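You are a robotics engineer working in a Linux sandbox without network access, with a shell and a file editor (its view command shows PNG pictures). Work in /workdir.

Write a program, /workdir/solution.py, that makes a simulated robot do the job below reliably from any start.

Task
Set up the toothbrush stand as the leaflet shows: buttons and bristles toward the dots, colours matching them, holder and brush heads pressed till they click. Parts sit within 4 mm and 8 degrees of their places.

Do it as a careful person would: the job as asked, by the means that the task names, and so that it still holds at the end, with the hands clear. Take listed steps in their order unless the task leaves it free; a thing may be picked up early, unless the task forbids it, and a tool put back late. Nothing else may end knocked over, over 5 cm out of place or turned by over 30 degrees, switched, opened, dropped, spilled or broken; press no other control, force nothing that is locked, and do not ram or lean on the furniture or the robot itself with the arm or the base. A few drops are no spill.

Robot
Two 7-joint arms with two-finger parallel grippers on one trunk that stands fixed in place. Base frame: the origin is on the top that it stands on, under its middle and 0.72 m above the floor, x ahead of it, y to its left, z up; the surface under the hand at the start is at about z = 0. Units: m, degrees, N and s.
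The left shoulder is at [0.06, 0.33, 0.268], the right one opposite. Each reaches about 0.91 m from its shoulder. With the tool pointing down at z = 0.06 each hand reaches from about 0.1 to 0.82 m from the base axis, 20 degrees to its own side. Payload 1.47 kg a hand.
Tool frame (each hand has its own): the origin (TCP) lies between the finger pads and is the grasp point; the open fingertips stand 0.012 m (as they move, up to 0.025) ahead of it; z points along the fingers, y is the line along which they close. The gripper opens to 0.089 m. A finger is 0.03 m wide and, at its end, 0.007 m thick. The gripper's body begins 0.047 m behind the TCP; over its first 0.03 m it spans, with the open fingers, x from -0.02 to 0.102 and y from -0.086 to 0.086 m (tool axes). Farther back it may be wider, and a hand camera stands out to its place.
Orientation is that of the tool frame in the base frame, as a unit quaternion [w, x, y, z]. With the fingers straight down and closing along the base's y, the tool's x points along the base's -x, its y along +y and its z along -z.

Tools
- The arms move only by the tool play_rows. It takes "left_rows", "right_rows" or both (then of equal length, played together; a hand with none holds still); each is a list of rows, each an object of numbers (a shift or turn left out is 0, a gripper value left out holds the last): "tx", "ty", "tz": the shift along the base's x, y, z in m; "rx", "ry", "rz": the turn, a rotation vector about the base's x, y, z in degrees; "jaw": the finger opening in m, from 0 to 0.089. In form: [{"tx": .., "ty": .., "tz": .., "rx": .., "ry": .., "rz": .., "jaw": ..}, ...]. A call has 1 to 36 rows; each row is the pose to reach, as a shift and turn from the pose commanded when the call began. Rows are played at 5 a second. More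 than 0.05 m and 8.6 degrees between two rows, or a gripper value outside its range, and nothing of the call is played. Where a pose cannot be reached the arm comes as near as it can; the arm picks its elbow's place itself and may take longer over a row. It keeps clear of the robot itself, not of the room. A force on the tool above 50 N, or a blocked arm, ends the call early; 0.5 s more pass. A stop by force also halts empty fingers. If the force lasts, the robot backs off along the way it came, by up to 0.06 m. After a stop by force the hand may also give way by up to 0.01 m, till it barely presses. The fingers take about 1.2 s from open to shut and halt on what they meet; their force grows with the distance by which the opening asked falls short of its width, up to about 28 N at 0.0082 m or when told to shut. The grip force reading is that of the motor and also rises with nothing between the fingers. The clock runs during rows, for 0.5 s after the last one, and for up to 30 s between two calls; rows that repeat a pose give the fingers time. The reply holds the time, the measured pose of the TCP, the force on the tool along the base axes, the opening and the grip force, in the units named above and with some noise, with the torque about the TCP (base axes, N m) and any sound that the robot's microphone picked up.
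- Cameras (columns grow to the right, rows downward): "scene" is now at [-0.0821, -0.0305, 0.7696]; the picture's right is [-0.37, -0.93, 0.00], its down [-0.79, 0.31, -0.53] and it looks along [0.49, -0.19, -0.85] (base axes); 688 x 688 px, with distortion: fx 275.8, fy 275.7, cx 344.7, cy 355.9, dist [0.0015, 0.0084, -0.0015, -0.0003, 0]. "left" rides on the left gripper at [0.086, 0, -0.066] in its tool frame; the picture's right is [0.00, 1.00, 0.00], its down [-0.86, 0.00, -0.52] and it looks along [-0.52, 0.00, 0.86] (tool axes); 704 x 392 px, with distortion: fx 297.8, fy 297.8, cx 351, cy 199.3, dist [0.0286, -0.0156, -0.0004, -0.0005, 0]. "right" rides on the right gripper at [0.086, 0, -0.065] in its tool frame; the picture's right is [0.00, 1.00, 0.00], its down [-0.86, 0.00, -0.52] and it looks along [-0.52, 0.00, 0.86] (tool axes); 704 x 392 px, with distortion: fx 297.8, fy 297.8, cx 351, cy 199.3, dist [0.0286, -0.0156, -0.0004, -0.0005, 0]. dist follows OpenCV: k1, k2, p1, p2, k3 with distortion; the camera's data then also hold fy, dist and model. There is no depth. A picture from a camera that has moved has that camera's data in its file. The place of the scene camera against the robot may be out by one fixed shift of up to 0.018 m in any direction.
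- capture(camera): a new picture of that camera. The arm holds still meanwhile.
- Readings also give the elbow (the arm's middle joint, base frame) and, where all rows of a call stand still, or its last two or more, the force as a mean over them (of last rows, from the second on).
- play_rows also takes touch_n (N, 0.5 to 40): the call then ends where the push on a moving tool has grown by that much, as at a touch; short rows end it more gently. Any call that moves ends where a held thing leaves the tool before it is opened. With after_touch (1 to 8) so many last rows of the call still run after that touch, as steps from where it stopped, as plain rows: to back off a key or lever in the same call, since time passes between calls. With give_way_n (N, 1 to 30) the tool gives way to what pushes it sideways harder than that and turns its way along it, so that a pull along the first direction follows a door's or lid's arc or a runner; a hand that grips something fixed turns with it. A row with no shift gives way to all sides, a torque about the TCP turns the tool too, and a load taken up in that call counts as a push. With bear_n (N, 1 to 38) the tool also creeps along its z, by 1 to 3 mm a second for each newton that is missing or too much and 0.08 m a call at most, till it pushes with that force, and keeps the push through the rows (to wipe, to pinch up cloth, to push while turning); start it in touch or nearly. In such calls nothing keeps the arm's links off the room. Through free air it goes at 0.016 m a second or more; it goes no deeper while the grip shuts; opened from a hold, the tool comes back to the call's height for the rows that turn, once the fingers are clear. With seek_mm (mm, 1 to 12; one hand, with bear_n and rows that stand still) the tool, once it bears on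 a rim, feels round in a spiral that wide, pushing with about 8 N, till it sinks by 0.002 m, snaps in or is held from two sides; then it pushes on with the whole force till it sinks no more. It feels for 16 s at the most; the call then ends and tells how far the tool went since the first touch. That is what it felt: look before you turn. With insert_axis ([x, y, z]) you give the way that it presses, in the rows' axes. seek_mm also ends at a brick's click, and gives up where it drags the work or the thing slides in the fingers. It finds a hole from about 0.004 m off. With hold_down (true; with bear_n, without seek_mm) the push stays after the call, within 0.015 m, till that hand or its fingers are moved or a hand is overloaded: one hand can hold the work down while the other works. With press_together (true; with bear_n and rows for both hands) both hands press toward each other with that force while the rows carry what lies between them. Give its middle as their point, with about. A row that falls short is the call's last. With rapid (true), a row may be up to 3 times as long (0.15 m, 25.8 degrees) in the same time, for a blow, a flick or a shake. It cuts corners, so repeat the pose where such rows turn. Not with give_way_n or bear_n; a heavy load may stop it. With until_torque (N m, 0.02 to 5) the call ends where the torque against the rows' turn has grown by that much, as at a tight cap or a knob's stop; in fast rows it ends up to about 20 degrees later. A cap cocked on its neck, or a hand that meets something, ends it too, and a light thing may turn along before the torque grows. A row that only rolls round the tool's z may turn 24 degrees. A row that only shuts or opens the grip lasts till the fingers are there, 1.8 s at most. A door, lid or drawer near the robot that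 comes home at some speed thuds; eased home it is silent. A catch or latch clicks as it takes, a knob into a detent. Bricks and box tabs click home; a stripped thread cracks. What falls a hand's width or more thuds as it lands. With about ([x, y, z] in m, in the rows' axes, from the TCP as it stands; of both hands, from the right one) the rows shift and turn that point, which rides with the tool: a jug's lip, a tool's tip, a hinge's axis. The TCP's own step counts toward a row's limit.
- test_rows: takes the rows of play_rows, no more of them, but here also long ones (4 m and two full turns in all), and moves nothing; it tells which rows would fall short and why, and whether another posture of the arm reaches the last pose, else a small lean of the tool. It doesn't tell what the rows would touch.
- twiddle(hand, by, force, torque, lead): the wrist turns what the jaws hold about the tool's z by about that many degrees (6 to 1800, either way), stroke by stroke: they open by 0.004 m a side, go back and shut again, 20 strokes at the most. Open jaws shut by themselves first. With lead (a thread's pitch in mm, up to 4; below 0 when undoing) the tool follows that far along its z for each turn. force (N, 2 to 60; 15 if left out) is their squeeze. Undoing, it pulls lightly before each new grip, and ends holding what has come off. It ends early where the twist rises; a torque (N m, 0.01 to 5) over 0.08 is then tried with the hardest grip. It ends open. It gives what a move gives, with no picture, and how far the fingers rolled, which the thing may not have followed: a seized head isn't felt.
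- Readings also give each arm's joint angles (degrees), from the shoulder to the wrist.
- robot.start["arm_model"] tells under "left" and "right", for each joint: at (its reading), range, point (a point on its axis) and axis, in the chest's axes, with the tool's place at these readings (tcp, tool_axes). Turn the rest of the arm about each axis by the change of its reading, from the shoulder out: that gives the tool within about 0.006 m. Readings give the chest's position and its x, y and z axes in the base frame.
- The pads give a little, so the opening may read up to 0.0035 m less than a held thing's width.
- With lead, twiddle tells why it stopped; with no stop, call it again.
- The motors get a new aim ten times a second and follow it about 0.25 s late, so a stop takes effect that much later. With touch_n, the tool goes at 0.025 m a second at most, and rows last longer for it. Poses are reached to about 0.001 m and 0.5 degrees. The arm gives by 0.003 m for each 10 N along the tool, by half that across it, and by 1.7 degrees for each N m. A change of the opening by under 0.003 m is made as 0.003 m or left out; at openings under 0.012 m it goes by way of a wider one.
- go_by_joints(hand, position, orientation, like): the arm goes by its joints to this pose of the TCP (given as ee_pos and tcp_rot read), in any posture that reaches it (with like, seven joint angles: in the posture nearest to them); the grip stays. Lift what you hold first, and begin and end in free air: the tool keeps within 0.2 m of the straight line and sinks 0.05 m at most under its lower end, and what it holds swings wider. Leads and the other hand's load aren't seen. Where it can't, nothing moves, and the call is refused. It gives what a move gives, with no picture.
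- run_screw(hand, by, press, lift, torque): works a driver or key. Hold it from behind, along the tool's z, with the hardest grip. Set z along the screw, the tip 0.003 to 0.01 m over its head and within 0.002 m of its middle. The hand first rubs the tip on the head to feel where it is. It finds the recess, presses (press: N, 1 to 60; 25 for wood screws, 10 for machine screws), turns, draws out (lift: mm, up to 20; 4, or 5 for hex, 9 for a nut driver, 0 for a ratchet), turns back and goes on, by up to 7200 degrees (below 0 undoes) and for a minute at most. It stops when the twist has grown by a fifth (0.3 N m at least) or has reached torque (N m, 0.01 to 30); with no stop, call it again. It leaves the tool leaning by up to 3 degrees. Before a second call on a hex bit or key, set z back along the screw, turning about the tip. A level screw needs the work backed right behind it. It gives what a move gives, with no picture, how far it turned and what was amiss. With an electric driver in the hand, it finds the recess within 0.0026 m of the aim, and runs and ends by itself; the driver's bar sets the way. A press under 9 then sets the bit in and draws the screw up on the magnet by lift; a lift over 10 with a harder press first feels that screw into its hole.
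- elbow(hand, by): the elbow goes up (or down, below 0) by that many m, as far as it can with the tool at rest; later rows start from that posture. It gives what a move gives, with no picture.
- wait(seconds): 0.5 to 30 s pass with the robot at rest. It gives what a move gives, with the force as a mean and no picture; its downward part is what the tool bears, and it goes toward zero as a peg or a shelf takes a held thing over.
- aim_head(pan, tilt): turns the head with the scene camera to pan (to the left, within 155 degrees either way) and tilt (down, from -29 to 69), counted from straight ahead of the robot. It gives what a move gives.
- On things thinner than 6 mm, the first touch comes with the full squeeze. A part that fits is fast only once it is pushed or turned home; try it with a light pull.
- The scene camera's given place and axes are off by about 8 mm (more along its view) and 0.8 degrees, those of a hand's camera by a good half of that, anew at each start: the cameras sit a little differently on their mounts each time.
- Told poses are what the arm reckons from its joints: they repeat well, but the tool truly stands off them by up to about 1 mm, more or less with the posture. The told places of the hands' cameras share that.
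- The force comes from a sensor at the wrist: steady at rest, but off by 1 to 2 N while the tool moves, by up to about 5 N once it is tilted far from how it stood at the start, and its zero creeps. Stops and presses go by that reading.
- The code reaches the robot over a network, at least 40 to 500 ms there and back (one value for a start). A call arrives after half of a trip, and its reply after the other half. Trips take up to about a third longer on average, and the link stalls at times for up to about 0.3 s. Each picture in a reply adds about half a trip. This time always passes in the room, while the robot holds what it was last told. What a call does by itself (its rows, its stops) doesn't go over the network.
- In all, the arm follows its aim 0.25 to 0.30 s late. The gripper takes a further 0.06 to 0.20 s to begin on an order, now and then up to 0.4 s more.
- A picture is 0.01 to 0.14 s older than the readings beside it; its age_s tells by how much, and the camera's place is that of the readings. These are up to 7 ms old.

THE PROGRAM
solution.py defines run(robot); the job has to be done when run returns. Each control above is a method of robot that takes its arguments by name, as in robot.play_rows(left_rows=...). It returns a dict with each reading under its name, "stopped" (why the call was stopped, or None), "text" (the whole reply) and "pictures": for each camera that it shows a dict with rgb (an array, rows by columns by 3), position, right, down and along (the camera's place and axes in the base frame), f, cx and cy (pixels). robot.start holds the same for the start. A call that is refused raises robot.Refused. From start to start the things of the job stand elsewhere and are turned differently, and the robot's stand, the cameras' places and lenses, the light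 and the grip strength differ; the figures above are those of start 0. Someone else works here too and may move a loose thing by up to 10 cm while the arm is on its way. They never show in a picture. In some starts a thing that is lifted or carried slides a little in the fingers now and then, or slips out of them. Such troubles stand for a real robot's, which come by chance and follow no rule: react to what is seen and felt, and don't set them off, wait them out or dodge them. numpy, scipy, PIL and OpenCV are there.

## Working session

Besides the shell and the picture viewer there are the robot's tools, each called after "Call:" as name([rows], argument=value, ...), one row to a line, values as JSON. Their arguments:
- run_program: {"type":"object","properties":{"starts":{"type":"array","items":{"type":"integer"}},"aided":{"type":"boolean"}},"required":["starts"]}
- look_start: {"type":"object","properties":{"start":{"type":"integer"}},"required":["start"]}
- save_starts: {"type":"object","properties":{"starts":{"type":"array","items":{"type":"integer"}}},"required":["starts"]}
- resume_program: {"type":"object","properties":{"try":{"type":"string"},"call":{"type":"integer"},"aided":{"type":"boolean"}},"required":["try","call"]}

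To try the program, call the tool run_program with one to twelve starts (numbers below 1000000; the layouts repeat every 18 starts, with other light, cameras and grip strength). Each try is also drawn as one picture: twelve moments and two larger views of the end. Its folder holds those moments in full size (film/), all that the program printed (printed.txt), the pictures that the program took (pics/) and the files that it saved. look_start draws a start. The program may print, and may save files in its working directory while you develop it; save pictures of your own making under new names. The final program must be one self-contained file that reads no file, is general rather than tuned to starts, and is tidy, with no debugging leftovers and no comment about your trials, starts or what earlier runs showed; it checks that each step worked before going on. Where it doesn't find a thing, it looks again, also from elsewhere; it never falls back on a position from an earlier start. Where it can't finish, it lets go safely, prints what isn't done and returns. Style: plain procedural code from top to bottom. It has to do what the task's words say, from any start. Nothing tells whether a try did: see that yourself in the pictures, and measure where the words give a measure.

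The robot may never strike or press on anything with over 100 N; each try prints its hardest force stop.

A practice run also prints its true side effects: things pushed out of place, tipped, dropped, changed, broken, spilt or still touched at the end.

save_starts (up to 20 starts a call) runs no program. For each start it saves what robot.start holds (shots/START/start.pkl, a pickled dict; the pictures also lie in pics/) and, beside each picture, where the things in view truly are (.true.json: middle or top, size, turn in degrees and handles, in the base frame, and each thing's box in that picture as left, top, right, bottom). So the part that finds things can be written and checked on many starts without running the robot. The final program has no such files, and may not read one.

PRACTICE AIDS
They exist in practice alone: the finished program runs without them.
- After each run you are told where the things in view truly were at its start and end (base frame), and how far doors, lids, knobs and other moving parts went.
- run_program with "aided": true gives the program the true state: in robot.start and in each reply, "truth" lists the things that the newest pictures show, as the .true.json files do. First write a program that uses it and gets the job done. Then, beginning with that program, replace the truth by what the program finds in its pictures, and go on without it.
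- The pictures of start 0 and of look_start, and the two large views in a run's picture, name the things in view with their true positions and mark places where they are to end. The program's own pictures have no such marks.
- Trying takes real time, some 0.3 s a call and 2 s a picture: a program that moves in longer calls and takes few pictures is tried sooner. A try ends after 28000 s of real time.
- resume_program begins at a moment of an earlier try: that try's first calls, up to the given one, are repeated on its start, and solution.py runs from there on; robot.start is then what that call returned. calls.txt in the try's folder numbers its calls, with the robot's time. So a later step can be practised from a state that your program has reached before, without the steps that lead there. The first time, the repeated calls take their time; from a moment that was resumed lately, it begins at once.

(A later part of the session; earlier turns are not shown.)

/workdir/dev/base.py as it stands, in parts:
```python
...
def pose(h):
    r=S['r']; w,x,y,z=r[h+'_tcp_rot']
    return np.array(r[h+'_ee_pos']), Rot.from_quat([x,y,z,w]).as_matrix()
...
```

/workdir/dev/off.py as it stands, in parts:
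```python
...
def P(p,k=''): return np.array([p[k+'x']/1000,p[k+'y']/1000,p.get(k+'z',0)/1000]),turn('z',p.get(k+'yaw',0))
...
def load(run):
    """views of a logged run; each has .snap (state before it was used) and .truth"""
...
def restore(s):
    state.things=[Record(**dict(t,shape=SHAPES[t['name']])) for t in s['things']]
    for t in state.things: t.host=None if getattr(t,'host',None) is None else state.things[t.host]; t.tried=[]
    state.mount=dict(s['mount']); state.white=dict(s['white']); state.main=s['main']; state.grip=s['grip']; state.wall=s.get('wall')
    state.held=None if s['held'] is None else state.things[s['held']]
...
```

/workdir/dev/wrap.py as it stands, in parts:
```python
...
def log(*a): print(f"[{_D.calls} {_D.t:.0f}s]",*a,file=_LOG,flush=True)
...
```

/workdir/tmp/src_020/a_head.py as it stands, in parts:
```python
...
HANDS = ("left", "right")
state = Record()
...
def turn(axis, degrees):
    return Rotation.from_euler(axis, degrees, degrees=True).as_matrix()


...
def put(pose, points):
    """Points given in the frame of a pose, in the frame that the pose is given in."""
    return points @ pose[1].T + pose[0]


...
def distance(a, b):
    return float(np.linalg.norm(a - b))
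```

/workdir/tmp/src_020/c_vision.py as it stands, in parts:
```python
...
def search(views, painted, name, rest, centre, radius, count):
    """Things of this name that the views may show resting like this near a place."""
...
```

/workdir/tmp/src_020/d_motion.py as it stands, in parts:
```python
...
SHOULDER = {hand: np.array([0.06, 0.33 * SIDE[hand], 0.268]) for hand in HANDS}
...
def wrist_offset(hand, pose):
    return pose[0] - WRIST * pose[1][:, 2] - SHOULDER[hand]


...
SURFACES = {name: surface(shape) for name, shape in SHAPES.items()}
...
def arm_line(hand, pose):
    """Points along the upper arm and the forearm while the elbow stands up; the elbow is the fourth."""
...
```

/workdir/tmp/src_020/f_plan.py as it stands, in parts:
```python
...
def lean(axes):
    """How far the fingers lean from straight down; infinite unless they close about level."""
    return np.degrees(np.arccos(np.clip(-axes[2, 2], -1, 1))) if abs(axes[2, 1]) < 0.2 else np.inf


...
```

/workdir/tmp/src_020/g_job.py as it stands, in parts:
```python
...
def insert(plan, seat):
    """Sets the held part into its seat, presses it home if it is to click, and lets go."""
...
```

```bash
cd /workdir; f(){ awk -F'[][ ]' "\$2>=$2 && \$2<=$3" runs/$1/log.txt | grep -v "fit " | sed "s/  */ /g; s/\[ /[/g" | cut -c1-230; }; echo == 33; f 020_start33 858 876; echo == 41; f 020_start41 925 948; echo == 48; f 020_start48 545 562
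```

```text
== 33
[860 1307s] r n16 [455.9 -399.6 334.3] F [-0.1, 0.8, -0.4] jaw 88.7/0.1 [13 -16 -20 115 -5 80 -23] 
[861 1308s] r n1 JOINTS [455.9 -399.2 334. ] F [-0.2, 0.5, -0.2] jaw 88.7/0.0 [-8 -15 -2 115 0 80 -28] 
[862 1311s] r n9 [412.7 -684.6 419.5] F [-0.1, 0.5, -0.3] jaw 88.7/0.0 [-27 8 -20 76 3 96 -2] 
[863 1312s] r n1 JOINTS [412.9 -684.3 419.7] F [-0.1, 0.3, -0.3] jaw 88.7/0.0 [-42 8 -4 76 1 96 0] 
[864 1313s] r n5 [412.9 -684.3 419.5] F [0.0, 0.4, -0.2] jaw 88.7/0.2 [-42 8 -4 76 1 96 0] 
[866 1313s] PLAN blue cover 13 left w16 cost7.6 pick[60 -76 3 166 -60] place[60 -66 21 92 -60]
[866 1313s] TAKE blue cover [208. -261. 0.1] y5.2 t0.0
[868 1320s] l n19 [225.8 217.3 312.1] F [0.1, -0.3, 1.0] jaw 30.1/0.1 [46 -57 -6 145 -6 92 68] 
[869 1324s] l n15 [125.9 140.9 184.9] F [-0.2, -0.3, 1.0] jaw 30.1/0.0 [88 -62 -15 167 -14 74 -1] 
[870 1325s] l n1 JOINTS [126.1 141.3 184.5] F [0.0, -0.4, 1.0] jaw 30.1/0.0 [73 -60 -2 167 -2 72 -12] 
[871 1327s] l n13 [126.8 129.7 203.2] F [-3.2, -1.5, 3.3] jaw 30.1/0.1 [102 -67 -26 164 -24 78 9] stopped in row 1 (left hand): the arm was blocked (forearm on something outside); the commanded pose is now the measured one {'the l
[871 1327s] TROUBLE in travel : the left hand was stopped on its way
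[871 1327s] RECOVER
[872 1329s] l n2 [125.6 129.8 201.5] F [-0.1, -0.5, 0.7] jaw 43.9/0.0 
[873 1331s] l n9 [125.4 129.9 260.8] F [0.0, -0.3, 0.6] jaw 43.9/0.1 [103 -65 -21 155 -18 86 8] 
[876 1336s] l n19 [230.4 228.6 357.9] F [-0.2, -0.4, 0.8] jaw 43.9/0.1 [57 -57 -13 136 -10 99 82] 
== 41
[925 1847s] r n16 [349.8 -654.1 227.2] F [0.8, 0.5, -1.0] jaw 88.8/0.0 [-45 -6 -3 124 -1 62 19] 
[926 1850s] r n6 [374.5 -713. 227.7] F [0.6, 0.5, -1.1] jaw 88.8/0.0 [-46 -4 -3 126 -7 44 22] 
[927 1850s] look right
[929 1855s] r n16 [362. -622.9 227.5] F [0.7, 0.4, -1.0] jaw 88.8/0.1 [-36 -9 -8 127 -2 62 -66] 
[930 1856s] r n1 JOINTS [362.2 -623. 227.4] F [0.7, 0.4, -1.0] jaw 88.8/0.0 [-42 -9 -2 127 0 62 -67] 
[931 1858s] r n6 [421.4 -598.6 227.3] F [0.5, 0.4, -0.8] jaw 88.8/0.0 [-39 -8 -4 128 16 54 -74] 
[932 1858s] look right
[932 1858s] review: missing ['head']
[932 1858s] FOUND head s0.78 m0.76 [349.6 -664.7 7.7] y105.5 t88.0 up-0.03; missing [] cpu12
[932 1858s] LOOKED missing []
[932 1858s] PLAN [] 0 None
[932 1858s] PLAN [] 0 None
[932 1858s] RELAY? head [349.6 -664.7 7.7] y105.5 t88.0
[934 1858s] PLAN head 171 right w11 cost5.3 pick[41 -47 3 126 -62] place[38 -42 4 269 30]
[934 1858s] cpu 4
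[934 1858s] TAKE head [349.6 -664.7 7.7] y105.5 t88.0
[936 1882s] r n17 [321.2 -430.3 184.9] F [1.0, 0.4, -0.7] jaw 24.8/0.0 [-44 -39 22 156 15 62 40] 
[937 1884s] r n1 JOINTS [321.7 -430.1 184.6] F [0.6, 0.4, -0.8] jaw 24.8/0.0 [-27 -37 6 156 4 60 50] 
[938 1887s] r n12 [338.5 -627. 56.4] F [0.6, 0.3, -0.9] jaw 24.8/0.1 [-121 -91 106 166 -26 -40 122] 
[939 1887s] look right
[940 1889s] r n3 [337.3 -627.4 56.5] F [0.8, 0.4, -0.8] jaw 24.8/0.1 
[941 1892s] r n9 {'touch_n': 5} [341.3 -626.8 34.3] F [0.5, 0.2, -0.8] jaw 24.8/0.0 stopped in row 8 (right hand): the arm was blocked (forearm on something outside); the commanded pose is now the measured one {'the right forearm 
[941 1892s] TROUBLE in take : the fingers did not get down to the head
[941 1892s] RECOVER
[942 1893s] r n2 [340.9 -626.9 34. ] F [0.4, 0.1, -0.9] jaw 38.7/0.0 {'the right forearm leant on something, up to 10 N': ''}
[943 1896s] r n9 [340.1 -626.9 93. ] F [0.5, 0.2, -1.0] jaw 38.7/0.0 [-121 -85 97 168 -32 -39 118] {'the right forearm leant on something, up to 5 N': ''}
[945 1902s] r n22 [317.5 -636.4 226.8] F [0.7, 0.5, -0.6] jaw 88.8/0.1 [-42 -13 -7 131 -2 62 109] 
[946 1903s] r n1 JOINTS [319. -635.9 227. ] F [0.8, 0.5, -0.8] jaw 88.8/0.0 [-48 -13 -1 131 -1 62 107] 
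[947 1905s] r n6 [259.1 -661.9 227.2] F [0.9, 0.5, -0.9] jaw 88.8/0.0 [-51 -13 0 131 -16 67 112] 
[948 1905s] look right
== 48
[545 874s] look right
[547 879s] r n16 [635.5 -395.2 227.3] F [0.5, 0.6, 0.7] jaw 88.3/0.1 [-19 22 15 89 -6 69 -64] 
[548 880s] r n1 JOINTS [635.6 -395. 227.5] F [0.3, 0.0, 1.0] jaw 88.3/0.0 [-8 21 2 89 -1 69 -67] 
[549 882s] r n6 [666. -338.6 227.6] F [0.4, 0.8, 1.1] jaw 88.3/0.1 [-11 22 6 91 13 62 -72] 
[550 882s] look right
[550 882s] review: missing []
[550 882s] LOOKED missing []
[550 882s] PLAN [] 0 None
[550 882s] PLAN [] 0 None
[550 882s] RELAY? handle [625.4 -414.6 12.1] y-98.5 t90.0
[552 882s] PLAN handle 134 right w29 cost4.9 pick[48 -9 3 180 -42] place[53 -18 9 233 48]
[552 882s] cpu 2
[552 882s] TAKE handle [625.4 -414.6 12.1] y-98.5 t90.0
[554 888s] r n14 [369.5 -376. 183.1] F [0.3, 0.4, 1.0] jaw 42.8/0.0 [-10 -28 2 151 1 57 -1] 
[555 891s] r n10 [534.7 -401.5 64.8] F [0.9, 1.4, 0.7] jaw 42.8/0.0 [-8 19 -1 155 -1 -36 1] 
[556 891s] look right
[557 892s] r n3 [534.7 -401.6 64.9] F [0.8, 1.4, 0.6] jaw 42.8/0.1 
[558 895s] r n10 {'touch_n': 5} [541.2 -401.6 58.6] F [0.4, 1.3, 0.5] jaw 42.8/0.1 stopped in row 8 (right hand): the arm was blocked (forearm on something outside); the commanded pose is now the measured one {'the right forearm l
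[558 895s] TROUBLE in take : the fingers did not get down to the handle
[558 895s] RECOVER
[559 896s] r n2 [541.2 -401.7 58.6] F [0.3, 1.2, 0.5] jaw 56.8/0.2 
[560 899s] r n9 [541.3 -401.3 118.3] F [0.7, 1.5, 0.6] jaw 56.8/0.1 [-5 8 -4 156 -2 -27 2] 
[562 904s] r n23 [530.5 -422.1 227.6] F [0.7, 0.5, 0.7] jaw 88.8/0.1 [-22 2 11 115 0 63 108] 
```

```bash
cd /workdir; grep -H "leant\|blocked" runs/01[5789]_*/log.txt runs/020_*/log.txt | sed "s/  */ /g" | cut -c1-260 | head -40; python - <<'E'
import pickle
s=pickle.load(open('/workdir/shots/0/start.pkl','rb'))
import pprint; pprint.pprint(s['arm_model'],width=200)
E
```

```text
runs/015_start0/log.txt:[454 865s] l n26 [338.1 115.1 71. ] F [-0.5, -0.7, -1.2] jaw 34.1/0.0 [109 -53 -95 177 19 -30 -87] stopped in row 25 (left hand): the arm was blocked (forearm on something outside); the commanded pose is now the measured one {'the left 
runs/015_start0/log.txt:[455 866s] l n2 [337.1 114.8 71.5] F [-0.7, 0.2, -1.7] jaw 48.0/0.2 {'the left forearm leant on something, up to 19 N': '', 'hardest press of base, trunk or arm so far': '172 N', 'stops so far': 1}
runs/015_start3/log.txt:[79 214s] r n27 [ -93.8 -129.5 111.6] F [-0.4, -0.2, -0.1] jaw 36.0/0.0 [ 147 -37 -23 168 -18 48 -122] {'the right upper arm leant on something, up to 9 N': ''}
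runs/015_start3/log.txt:[87 233s] r n28 [ 247.3 -262.4 236.7] F [-1.2, 0.3, 0.3] jaw 22.8/23.9 [ 64 -70 -29 157 -27 91 -46] {'the right upper arm leant on something, up to 22 N': ''}
runs/015_start3/log.txt:[105 270s] r n19 [ 33.7 -129. 148.9] F [-0.2, 0.5, -0.3] jaw 24.8/0.0 [ 87 -57 11 172 10 65 21] {'the right upper arm leant on something, up to 19 N': ''}
runs/015_start3/log.txt:[216 510s] r n10 [ 192.5 -200.5 213.6] F [-0.7, 0.4, 0.3] jaw 38.0/0.1 stopped in row 3 (right hand): the arm was blocked (upper arm on something outside); the commanded pose is now the measured one {'the right upper arm leant on someth
runs/015_start3/log.txt:[239 558s] r n17 [ 302.1 -229.7 232.9] F [-0.4, 0.4, -1.1] jaw 23.8/24.3 [100 -78 -47 147 -48 102 -61] stopped in row 13 (right hand): the arm was blocked (forearm on something outside); the commanded pose is now the measured one {'the 
runs/015_start3/log.txt:[346 788s] r n25 [ 664.6 -597.5 56. ] F [0.0, 0.4, 0.1] jaw 32.3/0.0 [ 124 -64 -123 71 -53 71 -16] {'the right forearm leant on something, up to 21 N': '', 'hardest press of base, trunk or arm so far': '67 N', 'stops so far': 2}
runs/015_start3/log.txt:[349 794s] r n8 {'touch_n': 5} [ 665.6 -602. 53.2] F [-0.4, 1.1, 0.1] jaw 32.3/0.1 stopped in row 8 (right hand): the arm was blocked (upper arm on something outside); the commanded pose is now the measured one {'the right forearm leant
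runs/015_start3/log.txt:[418 952s] r n22 [ 377.1 -517. 234.8] F [-0.4, 0.4, 0.1] jaw 11.2/23.1 [ 50 -57 -60 133 -47 85 -31] stopped in row 10 (right hand): the arm was blocked (forearm on something outside); the commanded pose is now the measured one {'the rig
runs/015_start3/log.txt:[471 1072s] r n26 [ 332.2 -503.6 233.8] F [-0.5, 0.7, 0.3] jaw 11.2/22.7 [ 29 -49 -49 141 -36 78 -42] stopped in row 12 (right hand): the arm was blocked (forearm on something outside); the commanded pose is now the measured one {'the r
runs/015_start5/log.txt:[62 132s] r n36 [ 93. -246.3 338.1] F [-0.1, 0.3, 0.4] jaw 30.0/0.0 [ 73 -45 0 136 -2 125 -4] stopped in row 35 (right hand): the arm was blocked (arm near the robot's body); the commanded pose is now the measured one {'stops so far': 1
runs/015_start5/log.txt:[222 397s] r n34 [ 92.3 -247.3 345.1] F [-0.6, 0.2, -0.1] jaw 30.3/0.2 [ 70 -45 2 135 -2 126 -5] stopped in row 25 (right hand): the arm was blocked (arm near the robot's body); the commanded pose is now the measured one {'stops so far'
runs/020_start33/log.txt:[871 1327s] l n13 [126.8 129.7 203.2] F [-3.2, -1.5, 3.3] jaw 30.1/0.1 [102 -67 -26 164 -24 78 9] stopped in row 1 (left hand): the arm was blocked (forearm on something outside); the commanded pose is now the measured one {'the left f
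runs/020_start41/log.txt:[941 1892s] r n9 {'touch_n': 5} [ 341.3 -626.8 34.3] F [0.5, 0.2, -0.8] jaw 24.8/0.0 stopped in row 8 (right hand): the arm was blocked (forearm on something outside); the commanded pose is now the measured one {'the right forearm lean
runs/020_start41/log.txt:[942 1893s] r n2 [ 340.9 -626.9 34. ] F [0.4, 0.1, -0.9] jaw 38.7/0.0 {'the right forearm leant on something, up to 10 N': ''}
runs/020_start41/log.txt:[943 1896s] r n9 [ 340.1 -626.9 93. ] F [0.5, 0.2, -1.0] jaw 38.7/0.0 [-121 -85 97 168 -32 -39 118] {'the right forearm leant on something, up to 5 N': ''}
runs/020_start48/log.txt:[558 895s] r n10 {'touch_n': 5} [ 541.2 -401.6 58.6] F [0.4, 1.3, 0.5] jaw 42.8/0.1 stopped in row 8 (right hand): the arm was blocked (forearm on something outside); the commanded pose is now the measured one {'the right forearm leant
{'left': {'at': [38.12, 2.27, 9.84, 97.74, -0.4, 80.03, -132.01],
          'axis': [[0.0, 0.0, -1.0], [0.6173, 0.7867, 0.0], [-0.0311, 0.0244, -0.9992], [0.7425, 0.6698, -0.0068], [-0.6588, 0.7321, 0.1733], [0.7434, 0.6689, 0.0002], [0.0, -0.0002, 1.0]],
          'point': [[0.06, 0.33, 0.0], [0.06, 0.33, 0.0], [0.0691, 0.3228, 0.2928], [0.1042, 0.2839, 0.2908], [0.3393, 0.0235, 0.3077], [0.3393, 0.0235, 0.3077], [0.3901, -0.033, 0.2107]],
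          'range': [[-175.0, 175.0], [-116.0, 118.0], [-175.0, 175.0], [-3.0, 181.0], [-175.0, 175.0], [-95.0, 178.0], [-175.0, 175.0]],
          'slides': [False, False, False, False, False, False, False],
          'tcp': [0.3901, -0.0329, 0.0609],
          'tool_axes': [[-1.0, 0.0004, 0.0], [0.0004, 1.0, 0.0002], [0.0, 0.0002, -1.0]]},
 'right': {'at': [-62.59, -23.5, 25.76, 116.82, 9.98, 84.7, 140.23],
           'axis': [[0.0, 0.0, 1.0], [0.8878, 0.4603, 0.0], [-0.1835, 0.354, 0.9171], [0.6161, 0.7684, -0.1733], [0.7664, -0.6356, -0.0933], [0.6383, 0.7698, -0.0008], [-0.0012, 0.0, -1.0]],
           'point': [[0.06, -0.33, 0.0], [0.06, -0.33, 0.0], [0.0062, -0.2263, 0.2687], [0.0464, -0.2543, 0.2876], [0.323, -0.4661, 0.3316], [0.323, -0.4661, 0.3316], [0.3814, -0.5146, 0.2345]],
           'range': [[-175.0, 175.0], [-116.0, 118.0], [-175.0, 175.0], [-3.0, 181.0], [-175.0, 175.0], [-95.0, 178.0], [-175.0, 175.0]],
           'slides': [False, False, False, False, False, False, False],
           'tcp': [0.3812, -0.5146, 0.0847],
           'tool_axes': [[-1.0, -0.0018, 0.0012], [-0.0018, 1.0, 0.0], [-0.0012, 0.0, -1.0]]}}
```

```bash
cd /workdir; grep -H "WALL" runs/019_*/log.txt runs/020_*/log.txt | sed 's/runs.//; s/.log.txt.*WALL//' | tr '\n' ';'; echo; cat > tmp/sw2.py <<'E'
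exec(open('/workdir/dev/off.py').read())
sys.path.insert(0,'/workdir/tmp'); import sw
AM=pickle.load(open('/workdir/shots/0/start.pkl','rb'))['arm_model']
def fk(hand,q):
    m=AM[hand]; P=[np.array(p,float) for p in m['point']]+[np.array(m['tcp'])]; A=[np.array(a,float) for a in m['axis']]; T=np.array(m['tool_axes']).T
    for i in range(7):
        R=Rotation.from_rotvec(A[i]/np.linalg.norm(A[i])*np.radians(q[i]-m['at'][i])).as_matrix()
        for k in range(i+1,8): P[k]=P[i]+R@(P[k]-P[i])
        for k in range(i+1,7): A[k]=R@A[k]
        T=R@T
    return np.array(P)+[0,0,.268],T
if __name__=='__main__':
  rows=[]
  for run,call,h,g,pos,q in sw.R:
    hand='left' if h=='l' else 'right'; P,T=fk(hand,q); pose=(P[7],T); a=arm_line(hand,pose)
    S=SHOULDER[hand]; ax=(a[-1]-S); span=np.linalg.norm(ax); ax/=span
    e0=a[3]-S; e0-=ax*(e0@ax); ax1=P[4]-S; ax1/=np.linalg.norm(ax1); e1=P[3]-S; e1-=ax1*(e1@ax1)
    side=np.cross(ax,e0); side/=np.linalg.norm(side)
    rows.append((span,np.degrees(np.arctan2(e1@side,e1@e0/np.linalg.norm(e0))),distance(P[3],a[3]),distance(P[4],a[-1]),g,distance(P[7],np.array(pos)/1000),lean(T),(a[-1]-S)[2]))
  X=np.array(rows); pickle.dump(X,open('/workdir/tmp/sw2.pkl','wb'))
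  print('fk err',np.percentile(X[:,5],[50,99]))
  for lo,hi in ((0,.15),(.15,.18),(.18,.2),(.2,.22),(.22,.25),(.25,.3),(.3,.35),(.35,.45),(.45,.55),(.55,.7)):
    s=(X[:,0]>=lo)&(X[:,0]<hi)&(X[:,4]==0)
    if s.any(): print(lo,hi,s.sum(),'swivel',np.percentile(abs(X[s,1]),[50,90,99,100]).round(),'elbow off mm',(np.percentile(X[s,2],[50,90,99,100])*1000).round(),'end off',(np.percentile(X[s,3],[50,90,99,100])*1000).round())
  for i in np.where((abs(X[:,1])>50))[0]: print(sw.R[i][:4],sw.R[i][4],sw.R[i][5],X[i,[0,1,6,7]].round(2))
E
python tmp/sw2.py 2>&1 | cut -c1-170 | head -90
```

```text
019_start18 45 [289, 754];019_start19 -45 [756, 289];019_start20 -45 [755, 289];019_start21 -135 [746, 277];019_start22 -45 [753, 289];019_start25 -45 [751, 281];019_start27 -45 [751, 282];019_start29 -45 [751, 282];019_start30 45 [289, 754];019_start31 45 [289, 753];019_start32 45 [289, 756];019_start35 -45 [754, 289];020_start24 -45 [752, 289];020_start28 -45 [756, 289];020_start33 45 [289, 754];020_start34 -45 [753, 284];020_start37 -45 [755, 288];020_start38 -45 [755, 288];020_start40 -45 [753, 289];020_start41 45 [280, 750];020_start43 -45 [750, 279];020_start44 45 [288, 755];020_start48 45 [289, 754];020_start49 45 [289, 755];
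fk err [0.0036 0.0093]
0 0.15 47 swivel [ 9. 56. 76. 80.] elbow off mm [ 41. 255. 348. 374.] end off [13. 51. 65. 69.]
0.15 0.18 171 swivel [ 4. 12. 26. 48.] elbow off mm [ 20.  61. 132. 242.] end off [ 6. 16. 80. 88.]
0.18 0.2 278 swivel [ 4. 13. 27. 31.] elbow off mm [ 22.  69. 139. 162.] end off [ 7. 16. 42. 77.]
0.2 0.22 391 swivel [ 6. 26. 50. 84.] elbow off mm [ 32. 138. 260. 406.] end off [  9.  33.  79. 119.]
0.22 0.25 759 swivel [ 4. 20. 48. 82.] elbow off mm [ 22. 113. 252. 376.] end off [  7.  31. 108. 137.]
0.25 0.3 2089 swivel [ 5. 15. 42. 69.] elbow off mm [ 25.  82. 218. 311.] end off [  7.  19.  50. 143.]
0.3 0.35 2567 swivel [ 5. 14. 32. 54.] elbow off mm [ 24.  75. 164. 274.] end off [  6.  17.  46. 133.]
0.35 0.45 3416 swivel [ 2. 10. 26. 80.] elbow off mm [ 11.  52. 122. 334.] end off [ 5. 14. 34. 73.]
0.45 0.55 2044 swivel [ 2.  7. 17. 43.] elbow off mm [  6.  30.  75. 186.] end off [ 4.  9. 18. 40.]
0.55 0.7 640 swivel [ 2.  7. 13. 73.] elbow off mm [ 6. 18. 37. 78.] end off [ 4.  6. 19. 45.]
('017_start8', 383, 'r', False) [258.1, -308.1, 292.7] [-54, -73, 29, 146, 29, 103, 110] [  0.3  -54.01   0.57   0.28]
('018_start1', 420, 'l', False) [185.8, -92.7, 237.8] [51, 72, 79, 39, -41, 153, 34] [  0.64 -72.73  59.65   0.16]
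('018_start1', 421, 'l', False) [185.8, -92.7, 237.7] [51, 72, 79, 39, -41, 153, 34] [  0.64 -72.73  59.65   0.16]
('018_start11', 663, 'l', False) [395.0, 599.4, 227.2] [38, 73, -114, 119, 63, 101, 59] [ 0.41 79.81  0.44  0.21]
('018_start13', 571, 'r', False) [100.0, -133.9, 184.4] [26, -78, 41, 164, 39, 91, 64] [  0.21 -52.71   1.21   0.16]
('018_start15', 720, 'r', False) [203.7, -256.8, 69.4] [61, -87, -72, 178, -60, 86, 98] [ 0.12 70.76 12.    0.06]
('018_start15', 725, 'r', False) [203.5, -257.4, 69.2] [60, -86, -72, 178, -60, 85, 98] [ 0.13 70.03 11.95  0.06]
('018_start15', 728, 'r', False) [253.0, -382.1, 209.9] [49, -85, -40, 159, -41, 102, 130] [ 0.23 64.41  0.96  0.19]
('018_start16', 109, 'l', False) [98.2, 209.0, 79.0] [111, -81, -59, 179, -50, 90, 47] [  0.13 -56.58  12.25   0.07]
('018_start16', 112, 'l', False) [303.9, 193.9, 226.8] [100, -70, -49, 146, -45, 93, 76] [  0.29 -61.73   0.58   0.21]
('019_start20', 162, 'l', False) [68.2, 130.4, 180.9] [38, -77, 40, 165, 38, 89, 105] [ 0.2  50.16  0.88  0.16]
('019_start20', 474, 'l', False) [260.4, 333.4, 276.8] [60, -76, -32, 149, -31, 102, 0] [  0.29 -57.49   0.91   0.26]
('019_start30', 268, 'r', False) [136.6, -255.9, 62.4] [97, -90, -78, 172, -58, 105, 58] [ 0.15 79.93 23.92  0.05]
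('019_start30', 271, 'r', False) [259.9, -327.3, 185.0] [76, -99, -46, 160, -50, 112, 84] [ 0.21 83.96  0.48  0.17]
('019_start30', 811, 'r', False) [251.1, -390.2, 287.7] [-82, -76, 31, 146, 31, 105, 57] [  0.3  -59.96   0.39   0.27]
('019_start32', 268, 'r', False) [354.7, -613.5, 71.9] [39, -75, -110, 169, 6, -46, -104] [ 0.22 66.38 60.98 -0.13]
('019_start32', 273, 'r', False) [355.8, -613.7, 60.3] [40, -76, -113, 168, 4, -46, -104] [ 0.23 66.76 60.4  -0.14]
('020_start28', 743, 'l', False) [259.0, 312.2, 287.2] [-50, -72, 29, 147, 28, 101, 66] [ 0.3  51.57  0.18  0.27]
('020_start28', 849, 'l', False) [408.5, 626.7, 35.5] [-138, -81, 116, 158, -4, -54, 89] [ 0.27 69.28 59.5  -0.17]
('020_start28', 854, 'l', False) [407.8, 626.6, 54.6] [-137, -78, 112, 159, -8, -53, 89] [ 0.26 67.83 59.45 -0.15]
('020_start33', 837, 'r', False) [204.5, -257.5, 69.2] [54, -73, -64, 179, -51, 73, 89] [ 0.13 55.11 12.19  0.06]
('020_start33', 843, 'r', False) [204.1, -257.5, 99.5] [55, -78, -55, 177, -43, 80, 90] [ 0.14 53.18 11.34  0.09]
('020_start33', 1032, 'r', False) [100.2, -134.6, 184.6] [21, -83, 43, 163, 42, 95, 86] [  0.21 -60.09   0.97   0.17]
('020_start34', 108, 'l', False) [98.5, 209.4, 78.7] [111, -82, -58, 179, -50, 90, 46] [  0.13 -56.5   10.84   0.07]
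('020_start34', 111, 'l', False) [159.0, 67.6, 227.8] [135, -64, -48, 147, -42, 88, 48] [  0.29 -53.89   0.3    0.21]
('020_start34', 115, 'l', False) [158.2, 67.9, 287.7] [137, -62, -42, 138, -36, 95, 48] [  0.34 -54.2    0.42   0.27]
('020_start38', 162, 'l', False) [68.9, 130.1, 180.7] [38, -76, 40, 164, 38, 89, 105] [ 0.21 50.05  0.84  0.16]
('020_start41', 938, 'r', False) [338.5, -627.0, 56.4] [-121, -91, 106, 166, -26, -40, 122] [  0.24 -82.29  62.23  -0.15]
('020_start41', 943, 'r', False) [340.1, -626.9, 93.0] [-121, -85, 97, 168, -32, -39, 118] [  0.22 -77.54  62.01  -0.11]
('020_start43', 73, 'r', False) [257.1, -295.4, 420.1] [73, -60, -23, 121, -22, 115, 41] [ 0.42 53.4   0.19  0.4 ]
('020_start44', 421, 'r', False) [257.8, -304.3, 236.4] [-50, -78, 34, 156, 34, 98, 111] [  0.25 -54.66   0.46   0.22]
('020_start48', 1039, 'r', False) [374.0, -596.6, 57.9] [36, -83, -104, 164, 28, -33, -119] [ 0.24 75.75 60.34 -0.14]
('020_start48', 1044, 'r', False) [373.7, -597.4, 56.7] [36, -84, -104, 164, 27, -35, -119] [ 0.24 76.53 60.57 -0.14]
```

```bash
cd /workdir; cat > tmp/sw3.py <<'E'
exec(open('/workdir/tmp/sw2.py').read().split("if __name__")[0])
import re,collections
def elbow_far(hand,pose,normal,S):
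    a=arm_line(hand,pose); sh=SHOULDER[hand]; ax=a[-1]-sh; ax/=np.linalg.norm(ax)
    return max(Rotation.from_rotvec(ax*np.radians(s)).apply(a[3]-sh)@normal for s in np.linspace(-S,S,7))
by=collections.defaultdict(list)
for r in sw.R: by[r[0]].append(r)
for run,rs in by.items():
    m=re.search(r'WALL (-?\d+) \[(\d+), (\d+)\]',open(f'runs/{run}/log.txt').read())
    if not m: continue
    n=turn('z',int(m[1]))[:,0]; d=[int(m[2]),int(m[3])]; hand=HANDS[int(np.argmin(d))]; D=min(d)/1000
    out=[]
    for _,call,h,g,pos,q in rs:
        if h!=hand[0]: continue
        P,T=fk(hand,q); pose=(P[7],T); span=distance(arm_line(hand,pose)[-1],SHOULDER[hand])
        out.append((D-(P[3]-SHOULDER[hand])@n,D-elbow_far(hand,pose,n,0),D-elbow_far(hand,pose,n,30),D-elbow_far(hand,pose,n,50),span,call))
    out=np.array(out); k=out[:,0].argmin()
    print(run,len(out),'actual min',round(out[k,0]*1000),'call',int(out[k,5]),'span',out[k,4].round(2),'| model0/30/50 min',(out[:,1:4].min(0)*1000).round(),'n<70:',(out[:,1:4]<.07).sum(0))
E
python tmp/sw3.py
```

```text
017_start0 17 actual min 278 call 65 span 0.44 | model0/30/50 min [271. 164. 115.] n<70: [0 0 0]
017_start10 17 actual min 279 call 66 span 0.44 | model0/30/50 min [272. 164. 114.] n<70: [0 0 0]
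017_start3 321 actual min 89 call 372 span 0.22 | model0/30/50 min [88. 85. 32.] n<70: [0 0 6]
017_start5 18 actual min 163 call 72 span 0.42 | model0/30/50 min [201. 104.  68.] n<70: [0 0 1]
017_start7 30 actual min 245 call 1008 span 0.29 | model0/30/50 min [274. 158.  76.] n<70: [0 0 0]
017_start8 18 actual min 281 call 71 span 0.45 | model0/30/50 min [275. 168. 118.] n<70: [0 0 0]
018_start1 17 actual min 278 call 65 span 0.44 | model0/30/50 min [271. 164. 115.] n<70: [0 0 0]
018_start11 31 actual min 221 call 1078 span 0.36 | model0/30/50 min [191.  86.  47.] n<70: [0 0 3]
018_start12 17 actual min 278 call 65 span 0.45 | model0/30/50 min [273. 167. 115.] n<70: [0 0 0]
018_start13 17 actual min 279 call 65 span 0.44 | model0/30/50 min [272. 165. 114.] n<70: [0 0 0]
018_start15 17 actual min 278 call 66 span 0.44 | model0/30/50 min [271. 164. 115.] n<70: [0 0 0]
018_start16 18 actual min 245 call 57 span 0.36 | model0/30/50 min [193.  88.  49.] n<70: [0 0 1]
018_start17 17 actual min 277 call 65 span 0.44 | model0/30/50 min [273. 165. 114.] n<70: [0 0 0]
018_start2 369 actual min 100 call 166 span 0.42 | model0/30/50 min [179.  98.  76.] n<70: [0 0 0]
018_start4 18 actual min 277 call 66 span 0.45 | model0/30/50 min [273. 165. 114.] n<70: [0 0 0]
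018_start6 17 actual min 279 call 65 span 0.44 | model0/30/50 min [272. 164. 114.] n<70: [0 0 0]
018_start7 17 actual min 278 call 66 span 0.44 | model0/30/50 min [271. 164. 115.] n<70: [0 0 0]
018_start9 16 actual min 244 call 56 span 0.36 | model0/30/50 min [192.  87.  48.] n<70: [0 0 1]
019_start18 17 actual min 278 call 65 span 0.44 | model0/30/50 min [271. 164. 115.] n<70: [0 0 0]
019_start19 19 actual min 277 call 67 span 0.44 | model0/30/50 min [273. 165. 114.] n<70: [0 0 0]
019_start20 17 actual min 277 call 66 span 0.44 | model0/30/50 min [273. 165. 114.] n<70: [0 0 0]
019_start21 394 actual min 91 call 314 span 0.22 | model0/30/50 min [91. 65. 16.] n<70: [ 0  2 26]
019_start22 18 actual min 277 call 66 span 0.44 | model0/30/50 min [273. 165. 114.] n<70: [0 0 0]
019_start25 17 actual min 244 call 57 span 0.36 | model0/30/50 min [192.  87.  48.] n<70: [0 0 1]
019_start27 16 actual min 245 call 56 span 0.36 | model0/30/50 min [193.  88.  49.] n<70: [0 0 1]
019_start29 17 actual min 241 call 57 span 0.36 | model0/30/50 min [196.  90.  49.] n<70: [0 0 1]
019_start30 17 actual min 281 call 65 span 0.44 | model0/30/50 min [272. 164. 115.] n<70: [0 0 0]
019_start31 17 actual min 279 call 65 span 0.44 | model0/30/50 min [272. 165. 114.] n<70: [0 0 0]
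019_start32 17 actual min 281 call 65 span 0.44 | model0/30/50 min [272. 164. 114.] n<70: [0 0 0]
019_start35 17 actual min 281 call 65 span 0.44 | model0/30/50 min [272. 164. 114.] n<70: [0 0 0]
020_start24 18 actual min 278 call 66 span 0.45 | model0/30/50 min [274. 167. 116.] n<70: [0 0 0]
020_start28 17 actual min 279 call 65 span 0.44 | model0/30/50 min [272. 164. 114.] n<70: [0 0 0]
020_start33 40 actual min 66 call 871 span 0.22 | model0/30/50 min [184.  69.  22.] n<70: [0 1 5]
020_start34 17 actual min 247 call 56 span 0.36 | model0/30/50 min [195.  90.  51.] n<70: [0 0 1]
020_start37 18 actual min 278 call 66 span 0.44 | model0/30/50 min [271. 163. 113.] n<70: [0 0 0]
020_start38 17 actual min 277 call 66 span 0.44 | model0/30/50 min [270. 163. 114.] n<70: [0 0 0]
020_start40 17 actual min 278 call 66 span 0.44 | model0/30/50 min [271. 164. 115.] n<70: [0 0 0]
020_start41 17 actual min 162 call 71 span 0.4 | model0/30/50 min [199.  98.  59.] n<70: [0 0 1]
020_start43 16 actual min 131 call 71 span 0.39 | model0/30/50 min [198.  97.  58.] n<70: [0 0 1]
020_start44 17 actual min 277 call 65 span 0.45 | model0/30/50 min [272. 166. 114.] n<70: [0 0 0]
020_start48 17 actual min 278 call 65 span 0.45 | model0/30/50 min [271. 165. 115.] n<70: [0 0 0]
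020_start49 78 actual min 70 call 1211 span 0.34 | model0/30/50 min [149.  72.  55.] n<70: [0 0 2]
```

```bash
cd /workdir; f(){ awk -F'[][ ]' "\$2>=$2 && \$2<=$3" runs/$1/log.txt | grep -v "fit " | sed "s/  */ /g; s/\[ /[/g; s/F \[[^]]*\] jaw [^ ]*//" | cut -c1-130; }; echo == 49; f 020_start49 1190 1222; echo == 43; f 020_start43 62 76; echo == 2; f 018_start2 160 168; echo == 33; f 020_start33 832 858 | grep -v " [lr] n"
```

```text
== 49
[1190 2224s] l n1 JOINTS [259.3 347.6 449.8]  [-21 -47 7 116 5 110 131] 
[1191 2226s] l n5 [259.4 347.5 449.6]  [-21 -47 7 116 5 110 131] 
[1191 2226s] PLAN purple cover 12 None
[1192 2226s] test (row 12: the arm would meet the other arm; short by 0.384 m and 0.0 degrees; another posture of the arm reaches 
[1193 2226s] test (row 11: the arm would meet the other arm; short by 0.078 m and 7.0 degrees; another posture of the arm reaches 
[1194 2226s] test (row 11: the arm would meet the other arm; short by 0.082 m and 7.0 degrees; another posture of the arm reaches 
[1195 2226s] test (row 11: the arm would meet the other arm; short by 0.03 m and 2.0 degrees; another posture of the arm reaches t
[1196 2226s] test (row 11: the arm would meet the other arm; short by 0.032 m and 2.0 degrees; another posture of the arm reaches 
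[1198 2226s] PLAN purple cover 7 left w16 cost5.4 pick[52 -82 3 175 -48] place[67 -65 21 94 -48]
[1198 2226s] TAKE purple cover [132.1 -195.3 0. ] y4.7 t0.0
[1200 2245s] l n14 [242.1 247.1 441. ]  [8 -48 7 118 5 109 80] 
[1201 2248s] l n11 [177.8 168.2 432.6]  [38 -48 7 120 5 108 31] 
[1202 2251s] l n10 [93.5 132.8 424.9]  [65 -49 7 122 5 107 -14] 
[1203 2256s] l n14 [131.3 -186.5 65.9]  [99 28 -22 147 -17 -44 16] 
[1204 2256s] look left
[1205 2258s] l n3 [130.7 -187.5 66. ]  
[1206 2260s] l n9 {'touch_n': 5} [131.3 -187.5 34.7]  
[1207 2262s] l n2 [131.4 -187.5 34.9]  
[1208 2265s] l n7 [131.3 -187.6 64. ]  [99 28 -21 147 -14 -44 15] 
[1209 2265s] look left
[1209 2265s] GRIP purple cover d[-0.2 0.1 -0.3] r[0. 0. 0.] s1.00
[1209 2265s] INSERT purple cover
[1211 2271s] l n16 [258.1 105.4 269.8]  [113 -56 -44 139 -35 88 -50] 
[1212 2273s] l n1 JOINTS [258.6 105.2 269.9]  [60 -36 -9 142 -5 74 -81] 
[1213 2276s] l n12 [344.6 -272.1 270.1]  [59 34 -12 75 57 77 -103] 
[1214 2279s] l n7 {'touch_n': 4} [345.2 -272. 250. ]  
[1215 2279s] look left
[1215 2279s] GRIP purple cover d[0. 0.1 -0.1] r[0. 0. 0.] s0.95
[1215 2279s] goal [344.2 -272.1 236.3]
[1216 2281s] l n2 [344.2 -271.9 243.8]  
[1217 2283s] l n5 {'touch_n': 4} [344.3 -271.6 236.2]  
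[1218 2285s] l n3 [343.9 -272.8 244.6]  
[1219 2287s] l n5 {'touch_n': 4} [344.2 -272.8 236.3]  
[1220 2288s] l n3 [343.7 -272. 244.4]  
[1221 2290s] l n5 {'touch_n': 4} [344.5 -271.8 236.4]  
[1221 2290s] lined d[-0.2 0. -0.4] r[0. -0.1 0.1]
[1222 2296s] l n23 {'touch_n': 5} [344. -272.5 209.4]  stopped in row 23 (left hand): touch; 
[1222 2296s] LOWER 5N left -0.9 side [-0.2 -0.4] 
== 43
[62 80s] r n1 JOINTS [206.8 135.4 360.1]  [70 2 2 92 0 85 152] 
[63 82s] r n6 [213.9 93.2 360.3]  [70 2 3 91 -5 95 153] 
[64 82s] look right
[66 84s] r n9 [239.5 -18.5 360. ]  [65 -23 -4 118 -1 85 156] 
[67 86s] r n5 [239.5 -18.5 359.9]  [65 -23 -4 118 -1 85 156] 
[68 86s] look right
[71 90s] r n14 [228. -220.8 392.4]  [82 -58 -20 128 -18 108 104] 
[72 91s] r n1 JOINTS [228. -220.6 392. ]  [56 -53 -10 129 -9 103 87] 
[73 93s] r n7 [257.1 -295.4 420.1]  [73 -60 -23 121 -22 115 41] 
[74 94s] r n1 JOINTS [256.9 -295. 419.8]  [32 -50 -10 123 -8 106 14] 
[75 96s] r n6 [306.1 -286.3 419.8]  [33 -42 -12 119 -8 102 12] 
== 2
[161 306s] PLAN holder 70 right w46 cost14.7 pick[46 85 5 338 -30] place[24 68 5 339 -30]
[161 306s] cpu 4
[161 306s] TAKE holder [95.7 123.8 -0. ] y57.6 t0.0
[163 315s] r n20 [243.1 -249.1 440.4]  [33 -47 -4 119 -3 108 44] 
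[164 319s] r n17 [181.8 -170.9 429.9]  [82 -50 -12 121 -10 109 -44] 
[165 321s] r n1 JOINTS [181.6 -170.9 430.2]  [66 -48 -6 121 -5 107 -55] 
[166 325s] r n16 [96. -133.3 420.6]  [112 -52 -14 123 -11 108 -138] 
[167 326s] r n1 JOINTS [96.1 -133.3 420.8]  [88 -49 -4 123 -3 106 -153] 
[168 329s] r n13 [95.5 99.5 148.3]  [87 18 -8 107 12 81 -163] {'right hand out of reach, approached as far as the arm can': 'row 9
[168 329s] TROUBLE in travel : the right hand was stopped on its way
[168 329s] RECOVER
== 33
[838 1271s] look right
[841 1277s] TROUBLE in take : the fingers missed the blue cover
[841 1277s] RECOVER
[848 1288s] look right
[852 1295s] look right
[857 1302s] look right
[857 1302s] review: missing []
[857 1302s] LOOKED missing []
[857 1302s] PLAN blue cover 11 None
```

```bash
cd /workdir; cat > tmp/sw4.py <<'E'
exec(open('/workdir/tmp/sw2.py').read().split("if __name__")[0])
for run,call,hand,q,dz in (('020_start48',556,'right',[-8,19,-1,155,-1,-36,1],-.006),('020_start41',939,'right',[-121,-91,106,166,-26,-40,122],-.022)):
    V=load(run); v=[v for v in V if v.id==call][0]; restore(v.snap)
    P,T=fk(hand,q); P[3:]+=[0,0,dz]; print(run,'elbow',P[3],'end',P[4],'wrist',P[6],'tcp',P[7]); a=arm_line(hand,(P[7],T)); print(' model end',a[-1])
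    L=np.linspace(P[3],P[4],30)
    r=[]
    for t in state.things:
        S=put(t.pose,SURFACES[t.name]); d=cKDTree(S).query(L)[0]; r.append((round(d.min()*1000),t.name,int(d.argmin()),t.pose[0].round(3)))
    print(sorted(r,key=lambda x:x[0])[:4])
E
python tmp/sw4.py; grep -n "pedestal\|\"post\"\|\"hand\"" src/b_shapes.py
```

```text
020_start48 elbow [ 0.2035 -0.3512  0.522 ] end [ 0.3147 -0.3705  0.1895] wrist [ 0.4349 -0.3875  0.1682] tcp [ 0.5341 -0.4022  0.0569]
 model end [ 0.3128 -0.369   0.1918]
[(53, 'tube', 29, array([ 0.304, -0.368,  0.025])), (76, 'handle', 29, array([ 0.263, -0.41 ,  0.008])), (99, 'timer', 29, array([ 0.339, -0.403,  0.02 ])), (100, 'handle', 29, array([ 0.222, -0.369,  0.007]))]
020_start41 elbow [ 0.254  -0.1051  0.2264] end [ 0.2223 -0.4527  0.1883] wrist [ 0.3016 -0.5002  0.1068] tcp [ 0.3365 -0.6281  0.037 ]
 model end [ 0.2313 -0.3965  0.0966]
[(100, 'tube', 14, array([ 0.325, -0.286,  0.026])), (102, 'handle', 8, array([ 0.322, -0.203,  0.007])), (109, 'purple ring', 8, array([ 0.322, -0.202,  0.123])), (115, 'pedestal', 20, array([ 0.06, -0.33,  0.  ]))]
53:    "post": [round_solid("", (0, 52), (75, 52)), solid("", (60, 95, 32, 9, -50), (105, 95, 32, 9, -50)),
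55:    "pedestal": [round_solid("", (0, 64), (12, 64)), round_solid("", (12, 58), (330, 58)),
57:    "hand": [solid("", (-320, 70, 70, 30), (-100, 95, 75, 30, 30), (-44, 80, 90, 30, 45), (30, 25, 65, 9))],
```

```bash
cd /workdir; cat > tmp/sw5.py <<'E'
exec(open('/workdir/tmp/sw2.py').read().split("if __name__")[0])
X=pickle.load(open('/workdir/tmp/sw2.pkl','rb')); B=[]
for run,call,h,g,pos,q in sw.R:
    hand='left' if h=='l' else 'right'; P,T=fk(hand,q); pose=(P[7],T); a=arm_line(hand,pose)
    f=a[-1]-a[3]; f/=np.linalg.norm(f); out=wrist_offset(hand,pose)*[1,1,0]; out/=np.linalg.norm(out)
    B.append((np.degrees(np.arctan2(f[2],f@out)-np.arctan2(T[2,2],T[:,2]@out)+np.pi)%360-180,q[5],np.hypot(*(a[-1]-SHOULDER[hand])[:2])))
B=np.array(B)
for lo,hi in ((-180,-75),(-75,-65),(-65,-55),(-55,-45),(-45,-35),(-35,-20),(-20,0),(0,30),(30,60),(60,90),(90,110),(110,130),(130,180)):
    s=(B[:,0]>=lo)&(B[:,0]<hi)&(X[:,4]==0)
    if s.any(): print(lo,hi,s.sum(),'swivel',np.percentile(abs(X[s,1]),[50,90,99,100]).round(),'j6',np.percentile(B[s,1],[0,50,100]))
print('by end radius')
for lo,hi in ((0,.08),(.08,.1),(.1,.115),(.115,.13),(.13,.15),(.15,.18),(.18,.22),(.22,.3),(.3,.7)):
    s=(B[:,2]>=lo)&(B[:,2]<hi)&(X[:,4]==0)&(B[:,0]>-45)
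    if s.any(): print(lo,hi,s.sum(),'swivel',np.percentile(abs(X[s,1]),[50,90,99,100]).round())
for i in np.where(B[:,0]<-45)[0]: print(sw.R[i][:3],sw.R[i][5],B[i,0].round(),X[i,[0,1,6]].round(2))
E
python tmp/sw5.py | cut -c1-150 | head -70
```

```text
-75 -65 1 swivel [37. 37. 37. 37.] j6 [66. 66. 66.]
-65 -55 7 swivel [66. 68. 69. 69.] j6 [-71. -53.  61.]
-55 -45 6 swivel [76. 80. 82. 82.] j6 [-61. -37.  38.]
-45 -35 6 swivel [ 7. 16. 20. 21.] j6 [-57.   40.5  53. ]
-35 -20 8 swivel [ 7. 11. 15. 16.] j6 [-48.  -1.  60.]
-20 0 22 swivel [ 2. 15. 19. 19.] j6 [-27.  40.  60.]
0 30 51 swivel [ 2.  8. 24. 25.] j6 [-12.  16.  68.]
30 60 1503 swivel [ 1.  4. 11. 29.] j6 [20. 41. 69.]
60 90 7327 swivel [ 3. 12. 30. 84.] j6 [ 47.  64. 112.]
90 110 2727 swivel [ 5. 17. 41. 64.] j6 [ 76.  82. 105.]
110 130 736 swivel [ 6. 23. 34. 53.] j6 [ 96. 105. 115.]
130 180 8 swivel [ 7. 73. 73. 73.] j6 [113. 126. 153.]
by end radius
0 0.08 50 swivel [ 4.  9. 15. 17.]
0.08 0.1 55 swivel [ 4. 10. 16. 20.]
0.1 0.115 49 swivel [ 5. 54. 70. 71.]
0.115 0.13 1143 swivel [12. 30. 50. 84.]
0.13 0.15 334 swivel [ 6. 11. 19. 80.]
0.15 0.18 558 swivel [ 4. 10. 18. 25.]
0.18 0.22 1985 swivel [ 7. 17. 35. 62.]
0.22 0.3 3727 swivel [ 4. 11. 21. 47.]
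0.3 0.7 4487 swivel [ 1.  5. 10. 80.]
('018_start11', 658, 'l') [72, -22, -125, 150, 123, 38, -175] -46.0 [  0.27 -18.98  62.23]
('018_start4', 310, 'l') [-46, 36, 3, 154, 2, -70, -1] -57.0 [ 0.27 -1.68 59.99]
('018_start4', 315, 'l') [-46, 39, 2, 152, -1, -71, -1] -59.0 [ 0.28 -1.33 60.05]
('019_start19', 447, 'l') [93, 25, -24, 158, -9, -61, 12] -47.0 [ 0.25  9.12 58.87]
('019_start32', 268, 'r') [39, -75, -110, 169, 6, -46, -104] -56.0 [ 0.22 66.38 60.98]
('019_start32', 273, 'r') [40, -76, -113, 168, 4, -46, -104] -57.0 [ 0.23 66.76 60.4 ]
('020_start28', 796, 'l') [75, -30, -112, 162, -150, 66, 149] -65.0 [  0.24 -37.22  60.02]
('020_start28', 801, 'l') [67, -25, -103, 163, -147, 61, 149] -63.0 [  0.22 -32.07  59.85]
('020_start28', 849, 'l') [-138, -81, 116, 158, -4, -54, 89] -58.0 [ 0.27 69.28 59.5 ]
('020_start28', 854, 'l') [-137, -78, 112, 159, -8, -53, 89] -55.0 [ 0.26 67.83 59.45]
('020_start41', 938, 'r') [-121, -91, 106, 166, -26, -40, 122] -55.0 [  0.24 -82.29  62.23]
('020_start41', 943, 'r') [-121, -85, 97, 168, -32, -39, 118] -48.0 [  0.22 -77.54  62.01]
('020_start48', 1039, 'r') [36, -83, -104, 164, 28, -33, -119] -45.0 [ 0.24 75.75 60.34]
('020_start48', 1044, 'r') [36, -84, -104, 164, 27, -35, -119] -47.0 [ 0.24 76.53 60.57]
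```

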